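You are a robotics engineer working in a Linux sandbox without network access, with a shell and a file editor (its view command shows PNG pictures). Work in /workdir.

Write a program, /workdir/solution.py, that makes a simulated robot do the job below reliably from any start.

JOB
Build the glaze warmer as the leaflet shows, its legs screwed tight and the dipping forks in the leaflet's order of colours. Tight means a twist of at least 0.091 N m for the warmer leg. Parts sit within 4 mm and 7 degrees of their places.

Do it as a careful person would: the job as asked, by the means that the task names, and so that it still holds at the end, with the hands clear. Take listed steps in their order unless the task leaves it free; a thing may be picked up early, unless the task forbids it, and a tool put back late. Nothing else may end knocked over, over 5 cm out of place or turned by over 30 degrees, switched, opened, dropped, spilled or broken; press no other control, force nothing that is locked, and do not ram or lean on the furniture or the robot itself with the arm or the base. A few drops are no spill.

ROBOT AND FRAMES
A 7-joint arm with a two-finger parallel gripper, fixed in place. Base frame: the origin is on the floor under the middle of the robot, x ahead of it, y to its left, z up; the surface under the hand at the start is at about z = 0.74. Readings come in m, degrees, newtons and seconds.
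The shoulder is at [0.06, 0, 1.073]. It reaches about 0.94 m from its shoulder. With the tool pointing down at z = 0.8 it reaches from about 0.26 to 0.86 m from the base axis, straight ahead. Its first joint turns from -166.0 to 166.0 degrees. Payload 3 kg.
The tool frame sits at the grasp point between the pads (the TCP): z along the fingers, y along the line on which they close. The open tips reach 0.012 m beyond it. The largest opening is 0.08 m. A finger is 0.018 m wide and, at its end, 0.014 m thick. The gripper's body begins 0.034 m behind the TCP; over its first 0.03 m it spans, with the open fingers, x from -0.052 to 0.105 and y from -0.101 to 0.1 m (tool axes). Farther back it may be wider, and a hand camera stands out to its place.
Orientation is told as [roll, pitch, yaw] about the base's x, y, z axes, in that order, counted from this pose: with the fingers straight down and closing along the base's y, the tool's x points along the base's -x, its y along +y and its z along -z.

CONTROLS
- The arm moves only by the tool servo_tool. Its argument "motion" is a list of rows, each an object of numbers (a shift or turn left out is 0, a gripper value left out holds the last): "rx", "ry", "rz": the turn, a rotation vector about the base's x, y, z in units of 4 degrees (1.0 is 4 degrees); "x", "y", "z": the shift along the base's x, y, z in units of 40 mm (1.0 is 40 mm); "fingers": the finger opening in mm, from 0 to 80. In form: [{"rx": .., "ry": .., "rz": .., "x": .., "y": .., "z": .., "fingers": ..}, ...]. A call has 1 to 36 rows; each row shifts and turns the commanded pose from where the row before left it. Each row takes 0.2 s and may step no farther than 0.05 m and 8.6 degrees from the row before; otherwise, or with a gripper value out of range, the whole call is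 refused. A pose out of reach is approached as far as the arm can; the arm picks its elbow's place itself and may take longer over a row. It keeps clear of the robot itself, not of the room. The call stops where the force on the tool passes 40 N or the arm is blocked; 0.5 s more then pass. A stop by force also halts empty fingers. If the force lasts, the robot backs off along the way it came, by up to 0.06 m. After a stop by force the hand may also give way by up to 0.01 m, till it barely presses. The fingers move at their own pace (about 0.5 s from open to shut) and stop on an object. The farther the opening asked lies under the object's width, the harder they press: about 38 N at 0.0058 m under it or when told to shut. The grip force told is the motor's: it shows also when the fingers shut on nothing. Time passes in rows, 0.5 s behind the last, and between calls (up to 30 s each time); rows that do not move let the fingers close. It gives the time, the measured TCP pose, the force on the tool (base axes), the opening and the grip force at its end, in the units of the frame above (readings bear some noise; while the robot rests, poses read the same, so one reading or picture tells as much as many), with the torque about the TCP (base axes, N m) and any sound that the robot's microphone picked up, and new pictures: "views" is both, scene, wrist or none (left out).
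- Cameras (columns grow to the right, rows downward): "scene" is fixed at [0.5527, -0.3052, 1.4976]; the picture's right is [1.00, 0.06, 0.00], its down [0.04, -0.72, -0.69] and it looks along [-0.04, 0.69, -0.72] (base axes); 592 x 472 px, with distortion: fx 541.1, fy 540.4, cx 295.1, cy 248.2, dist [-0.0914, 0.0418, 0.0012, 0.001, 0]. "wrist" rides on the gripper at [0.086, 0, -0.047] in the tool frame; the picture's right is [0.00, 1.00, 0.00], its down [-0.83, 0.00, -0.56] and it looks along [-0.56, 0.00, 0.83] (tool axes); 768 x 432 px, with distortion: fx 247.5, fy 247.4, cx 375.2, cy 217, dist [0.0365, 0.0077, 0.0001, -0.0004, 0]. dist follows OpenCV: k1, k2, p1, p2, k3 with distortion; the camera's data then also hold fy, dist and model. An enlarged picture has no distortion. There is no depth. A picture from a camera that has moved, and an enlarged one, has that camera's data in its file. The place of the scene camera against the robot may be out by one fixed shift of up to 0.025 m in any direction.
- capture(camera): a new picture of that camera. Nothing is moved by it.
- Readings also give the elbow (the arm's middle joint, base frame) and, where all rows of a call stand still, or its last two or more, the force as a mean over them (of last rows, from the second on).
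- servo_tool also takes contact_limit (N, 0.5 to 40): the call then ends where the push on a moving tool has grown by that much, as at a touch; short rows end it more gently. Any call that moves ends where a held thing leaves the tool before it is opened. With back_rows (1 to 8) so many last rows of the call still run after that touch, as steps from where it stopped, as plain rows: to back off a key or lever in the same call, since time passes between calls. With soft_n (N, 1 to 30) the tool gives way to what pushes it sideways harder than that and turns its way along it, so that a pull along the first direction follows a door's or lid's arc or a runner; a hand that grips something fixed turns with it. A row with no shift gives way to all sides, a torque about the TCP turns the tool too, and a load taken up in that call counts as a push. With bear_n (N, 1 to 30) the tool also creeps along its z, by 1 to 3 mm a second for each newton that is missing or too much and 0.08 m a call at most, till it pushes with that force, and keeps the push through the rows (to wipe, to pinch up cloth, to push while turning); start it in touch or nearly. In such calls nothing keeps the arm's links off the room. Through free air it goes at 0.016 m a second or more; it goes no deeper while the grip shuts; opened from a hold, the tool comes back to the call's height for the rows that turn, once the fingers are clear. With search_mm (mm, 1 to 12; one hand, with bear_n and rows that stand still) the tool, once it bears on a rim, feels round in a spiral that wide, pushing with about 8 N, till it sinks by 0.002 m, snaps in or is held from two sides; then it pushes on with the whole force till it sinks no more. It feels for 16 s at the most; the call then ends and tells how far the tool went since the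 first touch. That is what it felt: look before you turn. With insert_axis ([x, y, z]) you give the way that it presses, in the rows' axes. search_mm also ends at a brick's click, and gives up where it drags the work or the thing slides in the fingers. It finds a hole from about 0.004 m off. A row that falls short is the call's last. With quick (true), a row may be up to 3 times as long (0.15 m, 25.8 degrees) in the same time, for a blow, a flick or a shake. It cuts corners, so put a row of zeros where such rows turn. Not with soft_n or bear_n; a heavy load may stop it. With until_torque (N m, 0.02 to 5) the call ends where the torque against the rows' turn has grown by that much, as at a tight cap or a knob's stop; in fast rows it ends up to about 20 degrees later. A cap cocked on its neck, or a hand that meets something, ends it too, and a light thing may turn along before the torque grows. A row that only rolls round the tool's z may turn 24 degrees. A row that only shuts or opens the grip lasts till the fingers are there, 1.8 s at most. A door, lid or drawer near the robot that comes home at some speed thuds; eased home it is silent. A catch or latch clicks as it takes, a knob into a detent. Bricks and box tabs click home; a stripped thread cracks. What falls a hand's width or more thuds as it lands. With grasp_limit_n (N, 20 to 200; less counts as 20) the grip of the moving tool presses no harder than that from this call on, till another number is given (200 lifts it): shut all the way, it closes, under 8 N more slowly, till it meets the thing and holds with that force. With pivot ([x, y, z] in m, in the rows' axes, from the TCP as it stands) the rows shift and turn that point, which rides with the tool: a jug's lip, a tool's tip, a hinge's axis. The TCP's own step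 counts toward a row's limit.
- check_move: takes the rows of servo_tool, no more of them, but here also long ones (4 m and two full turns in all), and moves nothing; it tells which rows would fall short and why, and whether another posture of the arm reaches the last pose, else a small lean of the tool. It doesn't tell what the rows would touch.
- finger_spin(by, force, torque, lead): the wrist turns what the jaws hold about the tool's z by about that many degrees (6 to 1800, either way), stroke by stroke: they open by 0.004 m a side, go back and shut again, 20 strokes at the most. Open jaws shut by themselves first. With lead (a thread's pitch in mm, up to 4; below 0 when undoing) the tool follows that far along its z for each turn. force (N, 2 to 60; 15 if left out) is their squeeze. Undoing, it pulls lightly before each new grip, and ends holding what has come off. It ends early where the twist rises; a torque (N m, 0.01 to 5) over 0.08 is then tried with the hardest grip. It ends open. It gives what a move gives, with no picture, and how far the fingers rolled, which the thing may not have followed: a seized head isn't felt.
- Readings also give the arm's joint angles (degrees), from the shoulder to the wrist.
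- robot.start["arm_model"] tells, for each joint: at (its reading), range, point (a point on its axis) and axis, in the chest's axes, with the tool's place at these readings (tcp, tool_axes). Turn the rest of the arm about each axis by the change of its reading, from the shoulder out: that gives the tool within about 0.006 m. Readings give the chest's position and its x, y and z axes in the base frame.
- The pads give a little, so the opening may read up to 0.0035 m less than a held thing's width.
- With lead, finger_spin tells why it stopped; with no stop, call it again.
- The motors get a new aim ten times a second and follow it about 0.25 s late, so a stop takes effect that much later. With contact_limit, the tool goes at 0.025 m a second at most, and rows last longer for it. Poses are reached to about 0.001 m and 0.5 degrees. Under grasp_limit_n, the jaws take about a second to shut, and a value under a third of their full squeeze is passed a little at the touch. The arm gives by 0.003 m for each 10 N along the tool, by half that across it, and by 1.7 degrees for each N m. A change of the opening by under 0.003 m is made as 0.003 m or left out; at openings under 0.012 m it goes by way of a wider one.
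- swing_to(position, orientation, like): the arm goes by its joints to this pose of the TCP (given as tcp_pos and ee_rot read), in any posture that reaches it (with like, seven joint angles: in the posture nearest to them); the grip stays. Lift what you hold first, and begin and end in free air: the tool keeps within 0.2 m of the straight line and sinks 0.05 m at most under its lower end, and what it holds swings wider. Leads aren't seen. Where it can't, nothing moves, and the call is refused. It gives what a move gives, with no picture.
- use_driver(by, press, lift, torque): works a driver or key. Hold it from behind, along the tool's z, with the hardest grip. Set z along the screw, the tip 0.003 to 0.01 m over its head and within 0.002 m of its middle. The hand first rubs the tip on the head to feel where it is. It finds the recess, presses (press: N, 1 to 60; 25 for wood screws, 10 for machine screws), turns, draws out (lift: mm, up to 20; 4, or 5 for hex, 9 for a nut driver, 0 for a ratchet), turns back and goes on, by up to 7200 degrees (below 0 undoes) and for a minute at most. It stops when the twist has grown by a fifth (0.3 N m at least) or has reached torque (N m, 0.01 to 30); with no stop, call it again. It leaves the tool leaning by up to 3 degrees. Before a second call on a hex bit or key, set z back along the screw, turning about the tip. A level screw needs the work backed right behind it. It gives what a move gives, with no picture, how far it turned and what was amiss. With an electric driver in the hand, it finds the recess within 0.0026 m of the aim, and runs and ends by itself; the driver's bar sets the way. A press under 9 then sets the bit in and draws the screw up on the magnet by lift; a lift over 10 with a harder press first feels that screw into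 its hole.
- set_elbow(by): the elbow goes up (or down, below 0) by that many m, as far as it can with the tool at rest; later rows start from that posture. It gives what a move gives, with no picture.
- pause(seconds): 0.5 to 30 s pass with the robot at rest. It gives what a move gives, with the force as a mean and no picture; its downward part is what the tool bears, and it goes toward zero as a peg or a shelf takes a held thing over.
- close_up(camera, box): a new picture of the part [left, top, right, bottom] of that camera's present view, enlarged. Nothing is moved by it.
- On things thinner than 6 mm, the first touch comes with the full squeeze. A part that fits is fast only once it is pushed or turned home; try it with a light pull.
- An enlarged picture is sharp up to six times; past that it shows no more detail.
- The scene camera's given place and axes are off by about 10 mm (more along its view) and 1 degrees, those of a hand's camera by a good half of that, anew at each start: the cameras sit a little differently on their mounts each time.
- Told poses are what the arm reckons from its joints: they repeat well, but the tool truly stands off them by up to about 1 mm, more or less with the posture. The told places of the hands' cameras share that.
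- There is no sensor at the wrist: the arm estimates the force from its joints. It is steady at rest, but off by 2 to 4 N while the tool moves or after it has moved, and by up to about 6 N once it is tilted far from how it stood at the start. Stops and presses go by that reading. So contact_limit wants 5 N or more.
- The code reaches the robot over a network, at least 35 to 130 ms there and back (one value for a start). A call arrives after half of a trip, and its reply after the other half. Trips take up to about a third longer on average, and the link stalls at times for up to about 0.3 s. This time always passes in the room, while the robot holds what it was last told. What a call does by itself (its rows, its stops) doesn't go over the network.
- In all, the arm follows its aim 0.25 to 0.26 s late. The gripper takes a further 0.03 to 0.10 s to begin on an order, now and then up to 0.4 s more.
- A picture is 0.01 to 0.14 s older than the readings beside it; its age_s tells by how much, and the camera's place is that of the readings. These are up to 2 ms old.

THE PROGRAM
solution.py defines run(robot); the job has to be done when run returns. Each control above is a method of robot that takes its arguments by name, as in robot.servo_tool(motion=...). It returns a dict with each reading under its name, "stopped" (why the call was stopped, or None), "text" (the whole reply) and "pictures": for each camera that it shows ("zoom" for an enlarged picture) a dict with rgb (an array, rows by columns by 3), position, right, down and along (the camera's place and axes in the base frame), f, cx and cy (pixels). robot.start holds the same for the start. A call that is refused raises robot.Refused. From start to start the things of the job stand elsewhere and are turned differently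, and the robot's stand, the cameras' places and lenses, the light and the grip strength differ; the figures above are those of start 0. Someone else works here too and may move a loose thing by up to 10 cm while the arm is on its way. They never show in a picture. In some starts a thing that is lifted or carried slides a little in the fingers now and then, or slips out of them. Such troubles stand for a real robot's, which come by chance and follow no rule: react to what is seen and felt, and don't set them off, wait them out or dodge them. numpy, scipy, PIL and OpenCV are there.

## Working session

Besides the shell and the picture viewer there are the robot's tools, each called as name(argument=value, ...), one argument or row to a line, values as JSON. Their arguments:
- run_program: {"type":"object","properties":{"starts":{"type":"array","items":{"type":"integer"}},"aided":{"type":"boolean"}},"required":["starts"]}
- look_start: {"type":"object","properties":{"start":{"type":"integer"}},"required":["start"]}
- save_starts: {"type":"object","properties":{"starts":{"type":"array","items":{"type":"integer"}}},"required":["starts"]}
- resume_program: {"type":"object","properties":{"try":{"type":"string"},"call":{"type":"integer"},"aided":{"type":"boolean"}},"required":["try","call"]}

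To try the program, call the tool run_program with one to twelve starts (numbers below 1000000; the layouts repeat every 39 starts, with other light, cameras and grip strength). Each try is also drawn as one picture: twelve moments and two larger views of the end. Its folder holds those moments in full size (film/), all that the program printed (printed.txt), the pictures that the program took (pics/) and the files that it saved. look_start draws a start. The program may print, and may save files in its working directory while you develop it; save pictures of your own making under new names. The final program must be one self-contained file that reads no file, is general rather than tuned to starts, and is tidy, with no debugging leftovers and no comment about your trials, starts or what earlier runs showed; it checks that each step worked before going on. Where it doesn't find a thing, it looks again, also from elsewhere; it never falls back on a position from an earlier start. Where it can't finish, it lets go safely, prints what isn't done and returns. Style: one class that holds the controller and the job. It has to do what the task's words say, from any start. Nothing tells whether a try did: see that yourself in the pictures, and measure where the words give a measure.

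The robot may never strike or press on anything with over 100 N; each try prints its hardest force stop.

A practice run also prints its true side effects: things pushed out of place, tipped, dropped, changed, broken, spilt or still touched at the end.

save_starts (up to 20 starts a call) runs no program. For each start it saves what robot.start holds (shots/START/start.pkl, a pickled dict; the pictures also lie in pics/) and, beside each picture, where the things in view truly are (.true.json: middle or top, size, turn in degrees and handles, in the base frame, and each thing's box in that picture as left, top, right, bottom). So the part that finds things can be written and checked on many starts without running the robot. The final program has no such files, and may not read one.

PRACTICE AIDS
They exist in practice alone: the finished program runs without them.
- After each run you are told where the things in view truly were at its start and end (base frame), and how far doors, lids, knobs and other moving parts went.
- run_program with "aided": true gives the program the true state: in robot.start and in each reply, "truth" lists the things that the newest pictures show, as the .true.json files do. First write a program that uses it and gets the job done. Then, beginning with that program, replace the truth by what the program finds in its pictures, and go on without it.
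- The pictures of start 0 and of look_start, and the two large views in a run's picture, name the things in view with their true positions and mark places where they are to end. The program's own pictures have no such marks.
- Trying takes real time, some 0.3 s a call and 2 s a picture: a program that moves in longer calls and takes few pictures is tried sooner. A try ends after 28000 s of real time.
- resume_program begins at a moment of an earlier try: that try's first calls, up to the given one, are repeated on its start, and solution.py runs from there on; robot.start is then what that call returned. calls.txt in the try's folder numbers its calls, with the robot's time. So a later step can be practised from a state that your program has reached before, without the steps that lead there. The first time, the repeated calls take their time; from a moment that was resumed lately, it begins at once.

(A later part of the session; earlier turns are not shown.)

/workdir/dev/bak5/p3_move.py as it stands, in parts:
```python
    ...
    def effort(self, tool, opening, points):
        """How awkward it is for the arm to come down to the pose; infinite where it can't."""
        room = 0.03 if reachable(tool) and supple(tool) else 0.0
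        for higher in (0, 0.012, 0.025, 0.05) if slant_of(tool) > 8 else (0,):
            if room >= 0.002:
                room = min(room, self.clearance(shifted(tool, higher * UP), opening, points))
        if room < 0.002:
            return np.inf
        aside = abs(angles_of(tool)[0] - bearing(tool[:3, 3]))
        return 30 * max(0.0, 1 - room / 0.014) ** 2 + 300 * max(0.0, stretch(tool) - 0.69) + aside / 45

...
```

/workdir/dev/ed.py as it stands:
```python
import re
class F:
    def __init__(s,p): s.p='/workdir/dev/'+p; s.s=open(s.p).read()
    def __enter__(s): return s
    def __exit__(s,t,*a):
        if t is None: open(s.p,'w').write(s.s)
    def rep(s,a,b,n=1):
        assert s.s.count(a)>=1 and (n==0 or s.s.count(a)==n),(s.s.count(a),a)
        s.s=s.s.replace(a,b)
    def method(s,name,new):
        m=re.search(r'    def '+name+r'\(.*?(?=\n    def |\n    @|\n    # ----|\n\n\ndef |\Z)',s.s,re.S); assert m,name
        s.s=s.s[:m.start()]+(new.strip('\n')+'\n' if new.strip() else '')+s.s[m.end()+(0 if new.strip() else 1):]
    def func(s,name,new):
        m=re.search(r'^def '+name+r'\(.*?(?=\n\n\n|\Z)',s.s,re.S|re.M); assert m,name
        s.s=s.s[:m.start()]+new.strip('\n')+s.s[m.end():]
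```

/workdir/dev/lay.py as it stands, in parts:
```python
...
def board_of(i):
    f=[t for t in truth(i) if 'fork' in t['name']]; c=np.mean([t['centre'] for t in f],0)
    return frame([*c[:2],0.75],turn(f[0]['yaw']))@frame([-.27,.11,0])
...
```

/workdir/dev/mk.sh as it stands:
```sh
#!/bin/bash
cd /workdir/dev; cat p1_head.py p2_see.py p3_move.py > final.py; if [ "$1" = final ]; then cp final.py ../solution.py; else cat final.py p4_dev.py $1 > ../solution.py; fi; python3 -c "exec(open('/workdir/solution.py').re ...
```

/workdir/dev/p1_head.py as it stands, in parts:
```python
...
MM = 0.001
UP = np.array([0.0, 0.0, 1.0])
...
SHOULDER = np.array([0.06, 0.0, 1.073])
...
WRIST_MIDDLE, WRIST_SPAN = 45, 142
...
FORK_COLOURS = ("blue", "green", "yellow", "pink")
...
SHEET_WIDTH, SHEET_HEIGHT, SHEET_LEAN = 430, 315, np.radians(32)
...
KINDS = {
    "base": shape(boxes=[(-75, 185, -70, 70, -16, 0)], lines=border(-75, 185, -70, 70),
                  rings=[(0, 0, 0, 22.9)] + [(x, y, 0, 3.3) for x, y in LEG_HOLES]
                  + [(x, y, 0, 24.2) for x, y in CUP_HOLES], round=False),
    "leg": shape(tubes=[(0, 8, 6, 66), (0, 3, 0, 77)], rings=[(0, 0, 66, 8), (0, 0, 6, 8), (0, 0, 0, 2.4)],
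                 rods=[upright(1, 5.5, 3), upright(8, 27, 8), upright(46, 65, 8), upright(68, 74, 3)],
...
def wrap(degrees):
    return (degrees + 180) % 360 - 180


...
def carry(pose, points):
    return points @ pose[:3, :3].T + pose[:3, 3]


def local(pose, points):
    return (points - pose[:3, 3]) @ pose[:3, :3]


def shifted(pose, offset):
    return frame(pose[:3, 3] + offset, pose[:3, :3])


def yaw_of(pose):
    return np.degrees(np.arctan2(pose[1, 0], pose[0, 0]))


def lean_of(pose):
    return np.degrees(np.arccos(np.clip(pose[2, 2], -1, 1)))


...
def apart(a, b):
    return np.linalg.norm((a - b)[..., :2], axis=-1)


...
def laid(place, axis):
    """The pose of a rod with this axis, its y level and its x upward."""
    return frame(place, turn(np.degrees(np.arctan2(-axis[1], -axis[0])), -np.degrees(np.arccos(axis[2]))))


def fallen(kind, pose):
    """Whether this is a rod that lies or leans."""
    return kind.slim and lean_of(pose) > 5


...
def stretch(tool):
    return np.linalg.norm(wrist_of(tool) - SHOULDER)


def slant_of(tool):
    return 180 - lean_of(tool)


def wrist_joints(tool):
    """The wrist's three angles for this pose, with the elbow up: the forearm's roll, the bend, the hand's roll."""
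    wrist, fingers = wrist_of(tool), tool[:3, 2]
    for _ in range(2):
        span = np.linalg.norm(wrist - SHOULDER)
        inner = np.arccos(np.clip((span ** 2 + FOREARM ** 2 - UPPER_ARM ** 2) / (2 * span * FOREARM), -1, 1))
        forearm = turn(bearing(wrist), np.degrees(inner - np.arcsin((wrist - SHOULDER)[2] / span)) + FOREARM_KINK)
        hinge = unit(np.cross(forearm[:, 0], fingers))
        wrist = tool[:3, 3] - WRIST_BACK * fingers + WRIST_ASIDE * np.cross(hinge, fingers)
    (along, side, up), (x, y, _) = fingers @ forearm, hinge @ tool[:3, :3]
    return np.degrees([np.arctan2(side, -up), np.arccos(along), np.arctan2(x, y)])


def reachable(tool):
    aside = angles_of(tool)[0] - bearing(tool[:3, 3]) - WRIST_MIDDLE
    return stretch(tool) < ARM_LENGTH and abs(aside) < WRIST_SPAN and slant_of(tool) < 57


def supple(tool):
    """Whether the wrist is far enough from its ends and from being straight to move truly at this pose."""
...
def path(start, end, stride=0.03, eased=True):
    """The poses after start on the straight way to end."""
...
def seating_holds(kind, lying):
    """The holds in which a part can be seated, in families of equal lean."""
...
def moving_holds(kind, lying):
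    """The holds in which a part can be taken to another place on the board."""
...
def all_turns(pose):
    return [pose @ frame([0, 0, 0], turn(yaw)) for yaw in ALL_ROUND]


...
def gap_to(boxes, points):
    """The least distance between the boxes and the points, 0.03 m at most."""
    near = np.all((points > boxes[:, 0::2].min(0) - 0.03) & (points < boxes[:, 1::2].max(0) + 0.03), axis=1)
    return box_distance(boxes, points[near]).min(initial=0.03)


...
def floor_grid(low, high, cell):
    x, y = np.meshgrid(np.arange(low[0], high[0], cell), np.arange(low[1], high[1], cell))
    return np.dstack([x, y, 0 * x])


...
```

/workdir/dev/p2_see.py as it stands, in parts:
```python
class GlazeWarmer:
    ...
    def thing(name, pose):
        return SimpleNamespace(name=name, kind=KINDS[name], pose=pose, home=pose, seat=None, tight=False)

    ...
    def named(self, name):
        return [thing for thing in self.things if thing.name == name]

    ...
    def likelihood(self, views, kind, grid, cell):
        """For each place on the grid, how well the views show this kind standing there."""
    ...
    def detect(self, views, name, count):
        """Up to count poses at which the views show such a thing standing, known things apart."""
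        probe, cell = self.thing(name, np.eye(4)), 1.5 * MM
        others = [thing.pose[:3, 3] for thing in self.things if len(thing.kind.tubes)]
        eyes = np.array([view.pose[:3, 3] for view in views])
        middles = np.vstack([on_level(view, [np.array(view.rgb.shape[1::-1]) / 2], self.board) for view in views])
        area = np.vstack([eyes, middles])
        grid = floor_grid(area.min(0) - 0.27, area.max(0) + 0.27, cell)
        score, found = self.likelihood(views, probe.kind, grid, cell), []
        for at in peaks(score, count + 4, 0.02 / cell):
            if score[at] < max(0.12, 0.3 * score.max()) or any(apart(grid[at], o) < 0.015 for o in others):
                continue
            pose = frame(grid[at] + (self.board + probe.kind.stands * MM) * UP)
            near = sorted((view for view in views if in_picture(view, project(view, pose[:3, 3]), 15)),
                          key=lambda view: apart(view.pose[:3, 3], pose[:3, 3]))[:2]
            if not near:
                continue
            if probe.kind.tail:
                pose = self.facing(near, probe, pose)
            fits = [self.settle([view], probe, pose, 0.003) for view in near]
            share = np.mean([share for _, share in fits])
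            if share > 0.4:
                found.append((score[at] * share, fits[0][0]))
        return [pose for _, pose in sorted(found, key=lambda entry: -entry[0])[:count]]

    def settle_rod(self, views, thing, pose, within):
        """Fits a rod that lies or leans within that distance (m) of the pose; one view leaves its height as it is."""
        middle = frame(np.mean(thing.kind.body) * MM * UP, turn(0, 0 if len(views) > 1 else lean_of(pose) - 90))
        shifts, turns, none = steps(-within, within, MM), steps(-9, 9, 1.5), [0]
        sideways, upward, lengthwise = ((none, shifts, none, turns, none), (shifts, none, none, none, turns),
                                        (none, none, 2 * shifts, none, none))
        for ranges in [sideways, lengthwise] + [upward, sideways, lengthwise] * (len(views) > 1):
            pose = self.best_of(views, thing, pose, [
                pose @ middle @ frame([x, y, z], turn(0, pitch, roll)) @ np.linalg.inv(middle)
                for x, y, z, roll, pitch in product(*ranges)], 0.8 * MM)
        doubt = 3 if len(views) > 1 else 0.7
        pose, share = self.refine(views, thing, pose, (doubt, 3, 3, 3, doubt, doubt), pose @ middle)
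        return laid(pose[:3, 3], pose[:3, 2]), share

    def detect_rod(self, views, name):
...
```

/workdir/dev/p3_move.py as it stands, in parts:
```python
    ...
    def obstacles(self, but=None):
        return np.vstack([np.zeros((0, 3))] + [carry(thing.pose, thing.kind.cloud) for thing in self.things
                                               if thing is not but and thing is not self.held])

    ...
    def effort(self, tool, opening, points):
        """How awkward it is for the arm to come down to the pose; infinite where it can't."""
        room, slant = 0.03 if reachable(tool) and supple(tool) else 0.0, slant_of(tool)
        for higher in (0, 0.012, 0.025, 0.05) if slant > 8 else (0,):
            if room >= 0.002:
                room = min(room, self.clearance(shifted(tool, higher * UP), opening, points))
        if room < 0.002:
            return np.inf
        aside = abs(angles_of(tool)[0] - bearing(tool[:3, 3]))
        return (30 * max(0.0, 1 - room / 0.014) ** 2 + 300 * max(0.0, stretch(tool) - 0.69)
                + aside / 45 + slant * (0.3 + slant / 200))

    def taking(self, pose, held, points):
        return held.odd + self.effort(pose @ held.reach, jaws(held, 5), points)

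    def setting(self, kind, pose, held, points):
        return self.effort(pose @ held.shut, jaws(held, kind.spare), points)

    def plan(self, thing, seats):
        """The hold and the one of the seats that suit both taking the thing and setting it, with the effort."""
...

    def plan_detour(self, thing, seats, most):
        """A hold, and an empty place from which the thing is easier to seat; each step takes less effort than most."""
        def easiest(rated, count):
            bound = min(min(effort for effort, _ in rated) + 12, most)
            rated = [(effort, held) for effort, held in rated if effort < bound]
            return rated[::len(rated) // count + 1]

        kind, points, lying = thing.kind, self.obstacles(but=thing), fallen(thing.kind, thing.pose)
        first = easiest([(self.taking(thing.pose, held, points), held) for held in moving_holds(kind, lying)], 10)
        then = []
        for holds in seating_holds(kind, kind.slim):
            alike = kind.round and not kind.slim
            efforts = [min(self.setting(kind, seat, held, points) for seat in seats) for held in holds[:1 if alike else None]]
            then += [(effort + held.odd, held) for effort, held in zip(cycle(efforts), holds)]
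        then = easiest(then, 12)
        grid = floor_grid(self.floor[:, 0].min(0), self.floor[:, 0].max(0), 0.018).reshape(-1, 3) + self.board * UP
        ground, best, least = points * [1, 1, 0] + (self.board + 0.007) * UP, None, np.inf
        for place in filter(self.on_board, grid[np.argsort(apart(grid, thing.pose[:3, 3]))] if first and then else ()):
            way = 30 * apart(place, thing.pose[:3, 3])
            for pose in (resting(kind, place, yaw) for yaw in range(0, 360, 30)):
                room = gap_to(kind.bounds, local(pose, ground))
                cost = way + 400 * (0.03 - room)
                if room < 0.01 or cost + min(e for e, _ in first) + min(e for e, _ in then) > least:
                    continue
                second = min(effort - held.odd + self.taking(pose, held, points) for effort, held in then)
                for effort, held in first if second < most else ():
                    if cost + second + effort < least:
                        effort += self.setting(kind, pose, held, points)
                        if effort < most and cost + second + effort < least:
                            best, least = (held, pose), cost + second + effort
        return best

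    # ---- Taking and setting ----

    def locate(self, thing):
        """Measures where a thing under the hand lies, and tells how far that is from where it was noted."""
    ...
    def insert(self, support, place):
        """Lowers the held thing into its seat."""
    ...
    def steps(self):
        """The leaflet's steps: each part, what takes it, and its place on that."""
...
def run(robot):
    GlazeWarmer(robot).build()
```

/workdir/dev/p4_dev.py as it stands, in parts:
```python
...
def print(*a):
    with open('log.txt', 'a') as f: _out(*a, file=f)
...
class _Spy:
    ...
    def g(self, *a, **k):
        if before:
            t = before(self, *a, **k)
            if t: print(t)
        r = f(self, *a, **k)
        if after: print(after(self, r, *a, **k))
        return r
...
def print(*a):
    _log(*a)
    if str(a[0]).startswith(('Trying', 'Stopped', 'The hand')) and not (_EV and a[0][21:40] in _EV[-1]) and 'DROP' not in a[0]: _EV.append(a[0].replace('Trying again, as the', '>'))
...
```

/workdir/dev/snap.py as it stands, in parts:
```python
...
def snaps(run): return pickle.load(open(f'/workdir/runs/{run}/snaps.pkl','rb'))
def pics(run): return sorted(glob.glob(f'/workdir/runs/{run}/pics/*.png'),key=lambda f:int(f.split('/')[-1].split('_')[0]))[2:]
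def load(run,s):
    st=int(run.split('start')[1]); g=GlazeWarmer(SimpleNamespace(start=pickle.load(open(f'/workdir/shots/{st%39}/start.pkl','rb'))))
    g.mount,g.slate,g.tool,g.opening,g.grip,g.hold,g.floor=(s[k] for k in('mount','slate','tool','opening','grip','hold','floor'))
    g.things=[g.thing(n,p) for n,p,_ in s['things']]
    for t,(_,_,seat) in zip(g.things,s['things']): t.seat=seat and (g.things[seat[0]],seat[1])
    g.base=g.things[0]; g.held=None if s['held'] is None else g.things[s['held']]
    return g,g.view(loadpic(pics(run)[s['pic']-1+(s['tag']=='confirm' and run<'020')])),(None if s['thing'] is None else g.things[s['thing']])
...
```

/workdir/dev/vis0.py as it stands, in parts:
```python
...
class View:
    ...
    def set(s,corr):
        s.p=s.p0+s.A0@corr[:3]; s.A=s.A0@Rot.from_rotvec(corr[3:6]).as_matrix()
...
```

```bash
cd /workdir/dev; python3 - <<'E'
from ed import F
with F('p3_move.py') as f:
    f.rep('''        ground, best, least = points * [1, 1, 0] + (self.board + 0.007) * UP, None, np.inf
''','''        ground = np.minimum(points, [np.inf, np.inf, self.board + (0.007 if kind.slim else 0.85 * kind.top)])
        best, least = None, np.inf
''')
E
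./mk.sh; cat > f7.py <<'E'
from snap import *
from multiprocessing import Pool
def one(run):
    out=[]; seen=set()
    for s in snaps(run):
        if s['tag']!='relay': continue
        name=s['things'][s['thing']][0]
        if name in seen or not KINDS[name].slim: continue
        seen.add(name); g,v,t=load(run,s); g.fork_order=list(FORK_COLOURS); k=t.kind; pts=g.obstacles(but=t)
        nm,sup,place=[x for x in g.steps() if x[0]==name][0]; seats=all_turns(g.named(sup)[0].pose@place)
        B=board_of(int(run.split('start')[1])%39); m=carry(t.pose,54*MM*UP)
        first=min(g.taking(t.pose,h,pts) for h in moving_holds(k,True))
        direct=min(g.taking(t.pose,h,pts) for h in sum(seating_holds(k,True),[]))
        then=[(min(g.setting(k,se,h,pts) for se in seats for h in hs)) for hs in seating_holds(k,True)[::2]]
        out.append(f"{run[4:]} {name[:5]} at {np.round(local(B,m)*1000)} hd {wrap(np.degrees(np.arctan2(*t.pose[1::-1,2]))-yaw_of(B)):.0f} L{lean_of(t.pose):.0f} d{apart(m,SHOULDER):.2f} first {first:.0f} direct {direct:.0f} seat(45,40,50,35,55,25,15) {np.round(then)}")
    return out
if __name__=='__main__':
    from lay import board_of
    with Pool(2) as p:
        for r in p.imap(one,[f.split('/')[-2] for f in sorted(glob.glob('/workdir/runs/029*/snaps.pkl'))]): print('\n'.join(r),flush=True)
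E
OMP_NUM_THREADS=1 python3 f7.py
```

```text
1623 ../solution.py
start101 yello at [157.  12.   6.] hd 104 L92 d0.71 first inf direct inf seat(45,40,50,35,55,25,15) [32. 24. 40. 20. 52. 14.  9.]
start101 pink  at [111. -49.  24.] hd -1 L98 d0.64 first 7 direct inf seat(45,40,50,35,55,25,15) [26. 22. 30. 19. 34. 13.  6.]
start105 blue  at [263. -29.   5.] hd 144 L90 d0.72 first inf direct inf seat(45,40,50,35,55,25,15) [24. 21. 28. 18. 33. 12.  6.]
start105 yello at [211. -50.   5.] hd 151 L89 d0.68 first 31 direct inf seat(45,40,50,35,55,25,15) [35. 28. 43. 21. 53. 14.  9.]
start107 blue  at [222. -61.   3.] hd 21 L85 d0.64 first inf direct inf seat(45,40,50,35,55,25,15) [27. 24. 31. 20. 38. 12.  6.]
start107 green at [  22. -126.   87.] hd 119 L90 d0.48 first 26 direct 50 seat(45,40,50,35,55,25,15) [28. 24. 32. 21. 36. 12.  6.]
start107 yello at [55. 73.  6.] hd 107 L90 d0.68 first 1 direct inf seat(45,40,50,35,55,25,15) [26. 21. 40. 26. 52. 14.  6.]
start108 green at [ 58. -25.  24.] hd 99 L96 d0.59 first inf direct inf seat(45,40,50,35,55,25,15) [24. 21. 28. 17. 33. 12.  6.]
start108 yello at [164.  10.   6.] hd 97 L92 d0.66 first 13 direct 33 seat(45,40,50,35,55,25,15) [24. 21. 28. 18. 33. 12.  6.]
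start108 pink  at [198. -65.   6.] hd -147 L90 d0.62 first inf direct inf seat(45,40,50,35,55,25,15) [25. 21. 29. 18. 33. 12.  6.]
start115 yello at [177.  84.  -1.] hd -175 L82 d0.77 first 10 direct inf seat(45,40,50,35,55,25,15) [24. 21. 28. 18. 33. 12.  6.]
start115 pink  at [165.  33.   8.] hd 108 L96 d0.72 first 6 direct inf seat(45,40,50,35,55,25,15) [25. 21. 29. 18. 33. 12.  6.]
start116 blue  at [ 43. -80.  61.] hd 36 L131 d0.64 first inf direct inf seat(45,40,50,35,55,25,15) [24. 21. 28. 18. 33. 12.  6.]
start116 yello at [59. 28. 22.] hd -110 L89 d0.74 first inf direct inf seat(45,40,50,35,55,25,15) [49. 42. inf 28. inf 14.  9.]
start116 pink  at [64. -7. 26.] hd 88 L96 d0.71 first 32 direct inf seat(45,40,50,35,55,25,15) [26. 22. 30. 19. 34. 12.  6.]
start122 blue  at [233. -14.   6.] hd 106 L92 d0.71 first inf direct inf seat(45,40,50,35,55,25,15) [25. 21. 28. 18. 33. 12.  6.]
start122 green at [ 173. -101.    6.] hd 88 L91 d0.61 first inf direct inf seat(45,40,50,35,55,25,15) [24. 21. 28. 18. 33. 12.  6.]
start122 yello at [206. -42.   4.] hd 140 L89 d0.68 first inf direct inf seat(45,40,50,35,55,25,15) [24. 21. 28. 17. 32. 12.  6.]
start124 blue  at [ 73. -93.  19.] hd -113 L36 d0.53 first inf direct inf seat(45,40,50,35,55,25,15) [24. 21. 28. 18. 33. 12.  6.]
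start124 green at [ 36. -51.  87.] hd 157 L90 d0.57 first 2 direct inf seat(45,40,50,35,55,25,15) [24. 21. 28. 18. 33. 12.  6.]
start124 yello at [207. -51.   6.] hd 143 L91 d0.60 first inf direct inf seat(45,40,50,35,55,25,15) [24. 21. 28. 18. 33. 12.  6.]
start124 pink  at [51. 91.  7.] hd -178 L91 d0.71 first 23 direct inf seat(45,40,50,35,55,25,15) [24. 21. 28. 18. 33. 12.  6.]
start87 blue  at [227. -76.  15.] hd 4 L100 d0.64 first inf direct inf seat(45,40,50,35,55,25,15) [29. 23. 38. 20. 60. 12.  6.]
start87 green at [ 0. 98.  5.] hd -152 L87 d0.78 first 3 direct 17 seat(45,40,50,35,55,25,15) [28. 24. 37. 20. 57. 12.  6.]
start87 yello at [281. -44.   6.] hd 141 L91 d0.69 first inf direct inf seat(45,40,50,35,55,25,15) [40. 36. 44. 32. 54. 13.  6.]
start89 blue  at [173. -22.  11.] hd 178 L78 d0.70 first 3 direct 16 seat(45,40,50,35,55,25,15) [24. 21. 28. 18. 33. 12.  6.]
start89 green at [ 64. -58.  37.] hd 112 L111 d0.64 first inf direct inf seat(45,40,50,35,55,25,15) [24. 21. 28. 17. 32. 12.  6.]
start89 yello at [262. -57.   4.] hd 160 L92 d0.71 first inf direct inf seat(45,40,50,35,55,25,15) [24. 21. 28. 17. 32. 11.  6.]
start90 blue  at [136. -58.   6.] hd 11 L91 d0.64 first 28 direct inf seat(45,40,50,35,55,25,15) [24. 21. 28. 18. 33. 12.  6.]
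start90 green at [152. -43.  14.] hd 105 L98 d0.66 first inf direct inf seat(45,40,50,35,55,25,15) [24. 21. 28. 18. 33. 12.  6.]
start90 yello at [198. -17.   9.] hd 126 L92 d0.70 first 13 direct inf seat(45,40,50,35,55,25,15) [24. 21. 28. 18. 33. 12.  6.]
start90 pink  at [50. 32. 15.] hd 103 L99 d0.72 first 14 direct inf seat(45,40,50,35,55,25,15) [24. 21. 28. 18. 33. 12.  6.]
```

```bash
cd /workdir/dev; python3 - <<'E'
from ed import F
with F('p2_see.py') as f:
    f.rep('''        return laid(pose[:3, 3], pose[:3, 2]), share
''','''        sunk = max(0.0, self.board - carry(pose, thing.kind.cloud)[:, 2].min())
        return laid(pose[:3, 3] + sunk * UP, pose[:3, 2]), share
''')
with F('p1_head.py') as f:
    f.rep('''def wrist_joints(tool):''','''def strain(tool):
    """How much the tool's slant speaks against this pose."""
    slant = slant_of(tool)
    return slant * (0.3 + slant / 200) if slant < 57 else np.inf


def wrist_joints(tool):''')
    f.rep(' and abs(aside) < WRIST_SPAN and slant_of(tool) < 57',' and abs(aside) < WRIST_SPAN and strain(tool) < np.inf')
with F('p3_move.py') as f:
    f.rep('''        room, slant = 0.03 if reachable(tool) and supple(tool) else 0.0, slant_of(tool)
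        for higher in (0, 0.012, 0.025, 0.05) if slant > 8 else (0,):''','''        room = 0.03 if reachable(tool) and supple(tool) else 0.0
        for higher in (0, 0.012, 0.025, 0.05) if slant_of(tool) > 8 else (0,):''')
    f.rep('''        return (30 * max(0.0, 1 - room / 0.014) ** 2 + 300 * max(0.0, stretch(tool) - 0.69)
                + aside / 45 + slant * (0.3 + slant / 200))''','''        return 30 * max(0.0, 1 - room / 0.014) ** 2 + 300 * max(0.0, stretch(tool) - 0.69) + aside / 45 + strain(tool)''')
    f.method('plan_detour','''
    def plan_detour(self, thing, seats, most):
        """A hold, and an empty place from which the thing is easier to seat; each step takes less effort than most."""
        def easiest(rated, count, more=lambda held: 0):
            bound = min(min(effort + more(held) for effort, held in rated) + 12, most)
            rated = [(effort, held) for effort, held in rated if effort + more(held) < bound]
            return rated[::len(rated) // count + 1]

        kind, points, lying = thing.kind, self.obstacles(but=thing), fallen(thing.kind, thing.pose)
        first = easiest([(self.taking(thing.pose, held, points), held) for held in moving_holds(kind, lying)], 12,
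                        lambda held: strain(resting(kind, UP, 0) @ held.shut))
        then = []
        for holds in seating_holds(kind, kind.slim):
            alike = kind.round and not kind.slim
            efforts = [min(self.setting(kind, seat, held, points) for seat in seats) for held in holds[:1 if alike else None]]
            then += zip(cycle(efforts), holds)
        then = easiest(then, 12, lambda held: held.odd + strain(resting(kind, UP, 0) @ held.reach))
        grid = floor_grid(self.floor[:, 0].min(0), self.floor[:, 0].max(0), 0.018).reshape(-1, 3) + self.board * UP
        ground = np.minimum(points, [np.inf, np.inf, self.board + (0.007 if kind.slim else 0.85 * kind.top)])
        best, least = None, np.inf
        for place in filter(self.on_board, grid[np.argsort(apart(grid, thing.pose[:3, 3]))] if first and then else ()):
            way = 30 * apart(place, thing.pose[:3, 3])
            for pose in (resting(kind, place, yaw) for yaw in range(0, 360, 30)):
                room = gap_to(kind.bounds, local(pose, ground))
                cost = way + 400 * (0.03 - room)
                if room < 0.01 or cost + min(e for e, _ in first) + min(e for e, _ in then) > least:
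                    continue
                second = min(effort + self.taking(pose, held, points) for effort, held in then)
                for effort, held in first if second < most else ():
                    if cost + second + effort < least:
                        effort += self.setting(kind, pose, held, points)
                        if effort < most and cost + second + effort < least:
                            best, least = (held, pose), cost + second + effort
        return best
''')
with F('f7.py') as f:
    f.rep("k=t.kind; pts","k=t.kind; t.pose=shifted(t.pose,max(0,g.board-carry(t.pose,k.cloud)[:,2].min())*UP); pts")
    f.rep("        then=[(min(g.setting(k,se,h,pts) for se in seats for h in hs)) for hs in seating_holds(k,True)[::2]]\n","        t0=time.time(); e=g.plan(t,seats)[1]; d=g.plan_detour(t,seats,e-12)\n")
    f.rep("seat(45,40,50,35,55,25,15) {np.round(then)}","plan {e:.0f} detour {d and np.round(local(B,d[1][:3,3])*1000)} {time.time()-t0:.0f}s")
E
./mk.sh;  time OMP_NUM_THREADS=1 python3 f7.py
```

```text
1630 ../solution.py
start101 yello at [157.  12.   8.] hd 104 L92 d0.71 first 5 direct inf plan inf detour [346.   9.   7.] 26s
start101 pink  at [111. -49.  24.] hd -1 L98 d0.64 first 7 direct inf plan inf detour [-176.  -12.    7.] 23s
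start105 blue  at [263. -29.   7.] hd 144 L90 d0.72 first 15 direct 23 plan 56 detour None 4s
start105 yello at [211. -50.   6.] hd 151 L89 d0.68 first 25 direct inf plan inf detour [347.  10.   6.] 24s
start107 blue  at [222. -61.   7.] hd 21 L85 d0.64 first inf direct inf plan inf detour None 5s
start107 green at [  22. -126.   87.] hd 119 L90 d0.48 first 26 direct 50 plan 74 detour [112.  76.   7.] 33s
start107 yello at [55. 73.  7.] hd 107 L90 d0.68 first 1 direct inf plan inf detour [167.  84.   7.] 26s
start108 green at [ 58. -25.  24.] hd 99 L96 d0.59 first inf direct inf plan inf detour None 4s
start108 yello at [164.  10.   8.] hd 97 L92 d0.66 first 1 direct 33 plan inf detour [90. 78.  7.] 31s
start108 pink  at [198. -65.   7.] hd -147 L90 d0.62 first inf direct inf plan inf detour None 4s
start115 yello at [177.  84.   9.] hd -175 L82 d0.77 first 4 direct 13 plan 53 detour None 4s
start115 pink  at [165.  33.  12.] hd 108 L96 d0.72 first 4 direct inf plan inf detour [326.  16.   6.] 24s
start116 blue  at [ 43. -80.  61.] hd 36 L131 d0.64 first inf direct inf plan inf detour None 4s
start116 yello at [59. 28. 22.] hd -110 L89 d0.74 first inf direct inf plan inf detour None 3s
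start116 pink  at [64. -7. 26.] hd 88 L96 d0.71 first 32 direct inf plan inf detour [-173.  -54.    7.] 19s
start122 blue  at [233. -14.   8.] hd 106 L92 d0.71 first 4 direct inf plan inf detour [301.  12.   7.] 30s
start122 green at [ 173. -101.    8.] hd 88 L91 d0.61 first 15 direct 31 plan 64 detour [17. -4.  7.] 25s
start122 yello at [206. -42.   7.] hd 140 L89 d0.68 first 24 direct inf plan inf detour [364.  -3.   7.] 24s
start124 blue  at [ 73. -93.  45.] hd -113 L36 d0.53 first 67 direct inf plan inf detour [64. 69.  7.] 23s
start124 green at [ 36. -51.  87.] hd 157 L90 d0.57 first 2 direct inf plan inf detour [100.  51.   7.] 23s
start124 yello at [207. -51.   7.] hd 143 L91 d0.60 first inf direct inf plan inf detour None 4s
start124 pink  at [51. 91.  7.] hd -178 L91 d0.71 first 23 direct inf plan inf detour [100.  69.   7.] 22s
start87 blue  at [227. -76.  17.] hd 4 L100 d0.64 first inf direct inf plan inf detour None 3s
start87 green at [ 0. 98.  8.] hd -152 L87 d0.78 first 3 direct 17 plan 52 detour None 4s
start87 yello at [281. -44.   9.] hd 141 L91 d0.69 first 22 direct inf plan inf detour None 20s
start89 blue  at [173. -22.  12.] hd 178 L78 d0.70 first 3 direct 15 plan 48 detour None 4s
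start89 green at [ 64. -58.  37.] hd 112 L111 d0.64 first inf direct inf plan inf detour None 3s
start89 yello at [262. -57.   7.] hd 160 L92 d0.71 first 63 direct inf plan inf detour [363.   2.   5.] 20s
start90 blue  at [136. -58.   7.] hd 11 L91 d0.64 first 28 direct inf plan inf detour [125.  64.   7.] 17s
start90 green at [152. -43.  14.] hd 105 L98 d0.66 first inf direct inf plan inf detour None 3s
start90 yello at [198. -17.   9.] hd 126 L92 d0.70 first 13 direct inf plan inf detour [320.  10.   7.] 16s
start90 pink  at [50. 32. 15.] hd 103 L99 d0.72 first 14 direct inf plan inf detour [346.  10.   7.] 16s

real	4m41.704s
user	8m26.742s
sys	0m0.459s
```

```bash
cd /workdir; for r in 021_start21 021_start27 026_start62 026_start69 026_start70 029_start122 029_start99; do echo "== $r"; grep -v '^   #\|TEXT\|track_base\|settle plate\|settle base\|!!base\|Trying' runs/$r/log.txt | grep -B3 -A3 'slipped out' | grep -v 'fork' | grep 'take\|slipped\|detect\|plan ' | cut -c1-140 | head -5; done; ls runs/029_start99/pics | sed -n '95,112p' | tr '\n' ' '
```

```text
== 021_start21
  plan holder pick [-20.   0.   0.] put [44.58  0.    0.  ] w 0.045
  take holder at [452.9 466.1 747.8] yaw 0.0 lean 0.0
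!!holder slipped out of the fingers (lift 103 way 0)
  detect holder ['[455.  472.2 746.9] yaw 0.0 lean 0.0']
  plan holder pick [10.  0.  0.] put [44.64  0.    0.  ] w 0.045
== 021_start27
!!cup slipped out of the fingers (lift 33 way 71)
  detect cup ['[719.6 343.5 748.9] yaw 0.0 lean 0.0']
  plan cup pick [30.  5. -0.] put [-54.39   5.     0.  ] w 0.054
  take cup at [719.6 343.5 748.9] yaw 0.0 lean 0.0
== 026_start62
  plan pot pick [10.46  0.    0.  ] put [11.57  0.    0.  ] at z 40
  take pot at [800.2 163.1 749.6] yaw -45.5 lean 0.0
!!pot slipped out of the fingers (lift 109 way 1)
  detect pot ['[817.2 167.9 749.9] yaw -52.9 lean 0.0']
  plan pot pick [3.07 0.   0.  ] put [11.65  0.    0.  ] at z 40
== 026_start69
  plan holder pick [-40.   0.   0.] put [44.62  0.    0.  ] at z 20
  take holder at [428.7 414.6 747.8] yaw 0.0 lean 0.0
!!holder slipped out of the fingers (lift 102 way 1)
  detect holder ['[427.3 411.6 747. ] yaw 0.0 lean 0.0']
  plan holder pick [-30.   0.   0.] put [45.03  0.    0.  ] at z 20
== 026_start70
  plan cup pick [200. -10.   0.] put [175.18 -10.     0.  ] at z 34
  take cup at [709.7 263.4 747.8] yaw 0.0 lean 0.0
!!cup slipped out of the fingers (lift 24 way 1)
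  detect cup ['[709.2 261.2 748.4] yaw 0.0 lean 0.0']
  plan cup pick [200. -10.   0.] put [175.19 -10.     0.  ] at z 34
== 029_start122
  plan lid 0 pick [50. -0.  0.] put [51.13 -0.    0.  ] at z 27 odd 0 w 15
  take lid at [577.6 536.1 747.9] yaw 0.0 lean 0.0
!!lid slipped out of the fingers (lift 108 way 0)
  detect lid ['[580.2 535.9 749.1] yaw 0.0 lean 0.0']
  plan lid 0 pick [50. -0.  0.] put [51.04 -0.    0.  ] at z 27 odd 0 w 15
== 029_start99
  plan cup 19 pick [130.  10.   0.] put [-4.89 10.    0.  ] at z 34 odd 0 w 54
  take cup at [804.2 238.6 749.2] yaw -30.0 lean 0.0
!!cup slipped out of the fingers (lift 77 way 0)
  detect cup ['[831.2 440.4 749.5] yaw 0.0 lean 0.0']
  plan cup inf None
258_zoom.json 258_zoom.png 260_zoom.json 260_zoom.png 265_zoom.json 265_zoom.png 269_zoom.json 269_zoom.png 275_zoom.json 275_zoom.png 277_zoom.json 277_zoom.png 283_zoom.json 283_zoom.png 294_zoom.json 294_zoom.png 296_zoom.json 296_zoom.png 
```

```bash
cd /workdir/dev; python3 - <<'E'
from ed import F
with F('p2_see.py') as f:
    f.rep('''        score, found = self.likelihood(views, probe.kind, grid, cell), []
''','''        score, found = self.likelihood(views, probe.kind, grid, cell), []
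        for leaflet in self.named("leaflet"):
            along, _, before = np.moveaxis(local(leaflet.pose, grid + self.board * UP), -1, 0)
            score[(before < 0) & (np.abs(along) < SHEET_WIDTH * MM / 2)] = 0
''')
E
./mk.sh; python3 - <<'E'
import sys; sys.path.insert(0,'/workdir/dev')
from snap import *
run='029_start99'; s=[s for s in snaps(run) if s['tag']=='detect'][0]
g,v,t=load(run,s); L=g.named('leaflet')[0].pose
print(local(L,np.array([[.8312,.4404,.75],[.8829,.4698,.75],[.836,.271,.75],[.689,.372,.75]])))
P=pics(run); print(P[s['pic']-1])
E
```

```text
1633 ../solution.py
[[ 0.14  0.    0.02]
 [ 0.15  0.03 -0.03]
 [ 0.25 -0.06  0.12]
 [ 0.07 -0.07  0.14]]
/workdir/runs/029_start99/pics/296_zoom.png
```

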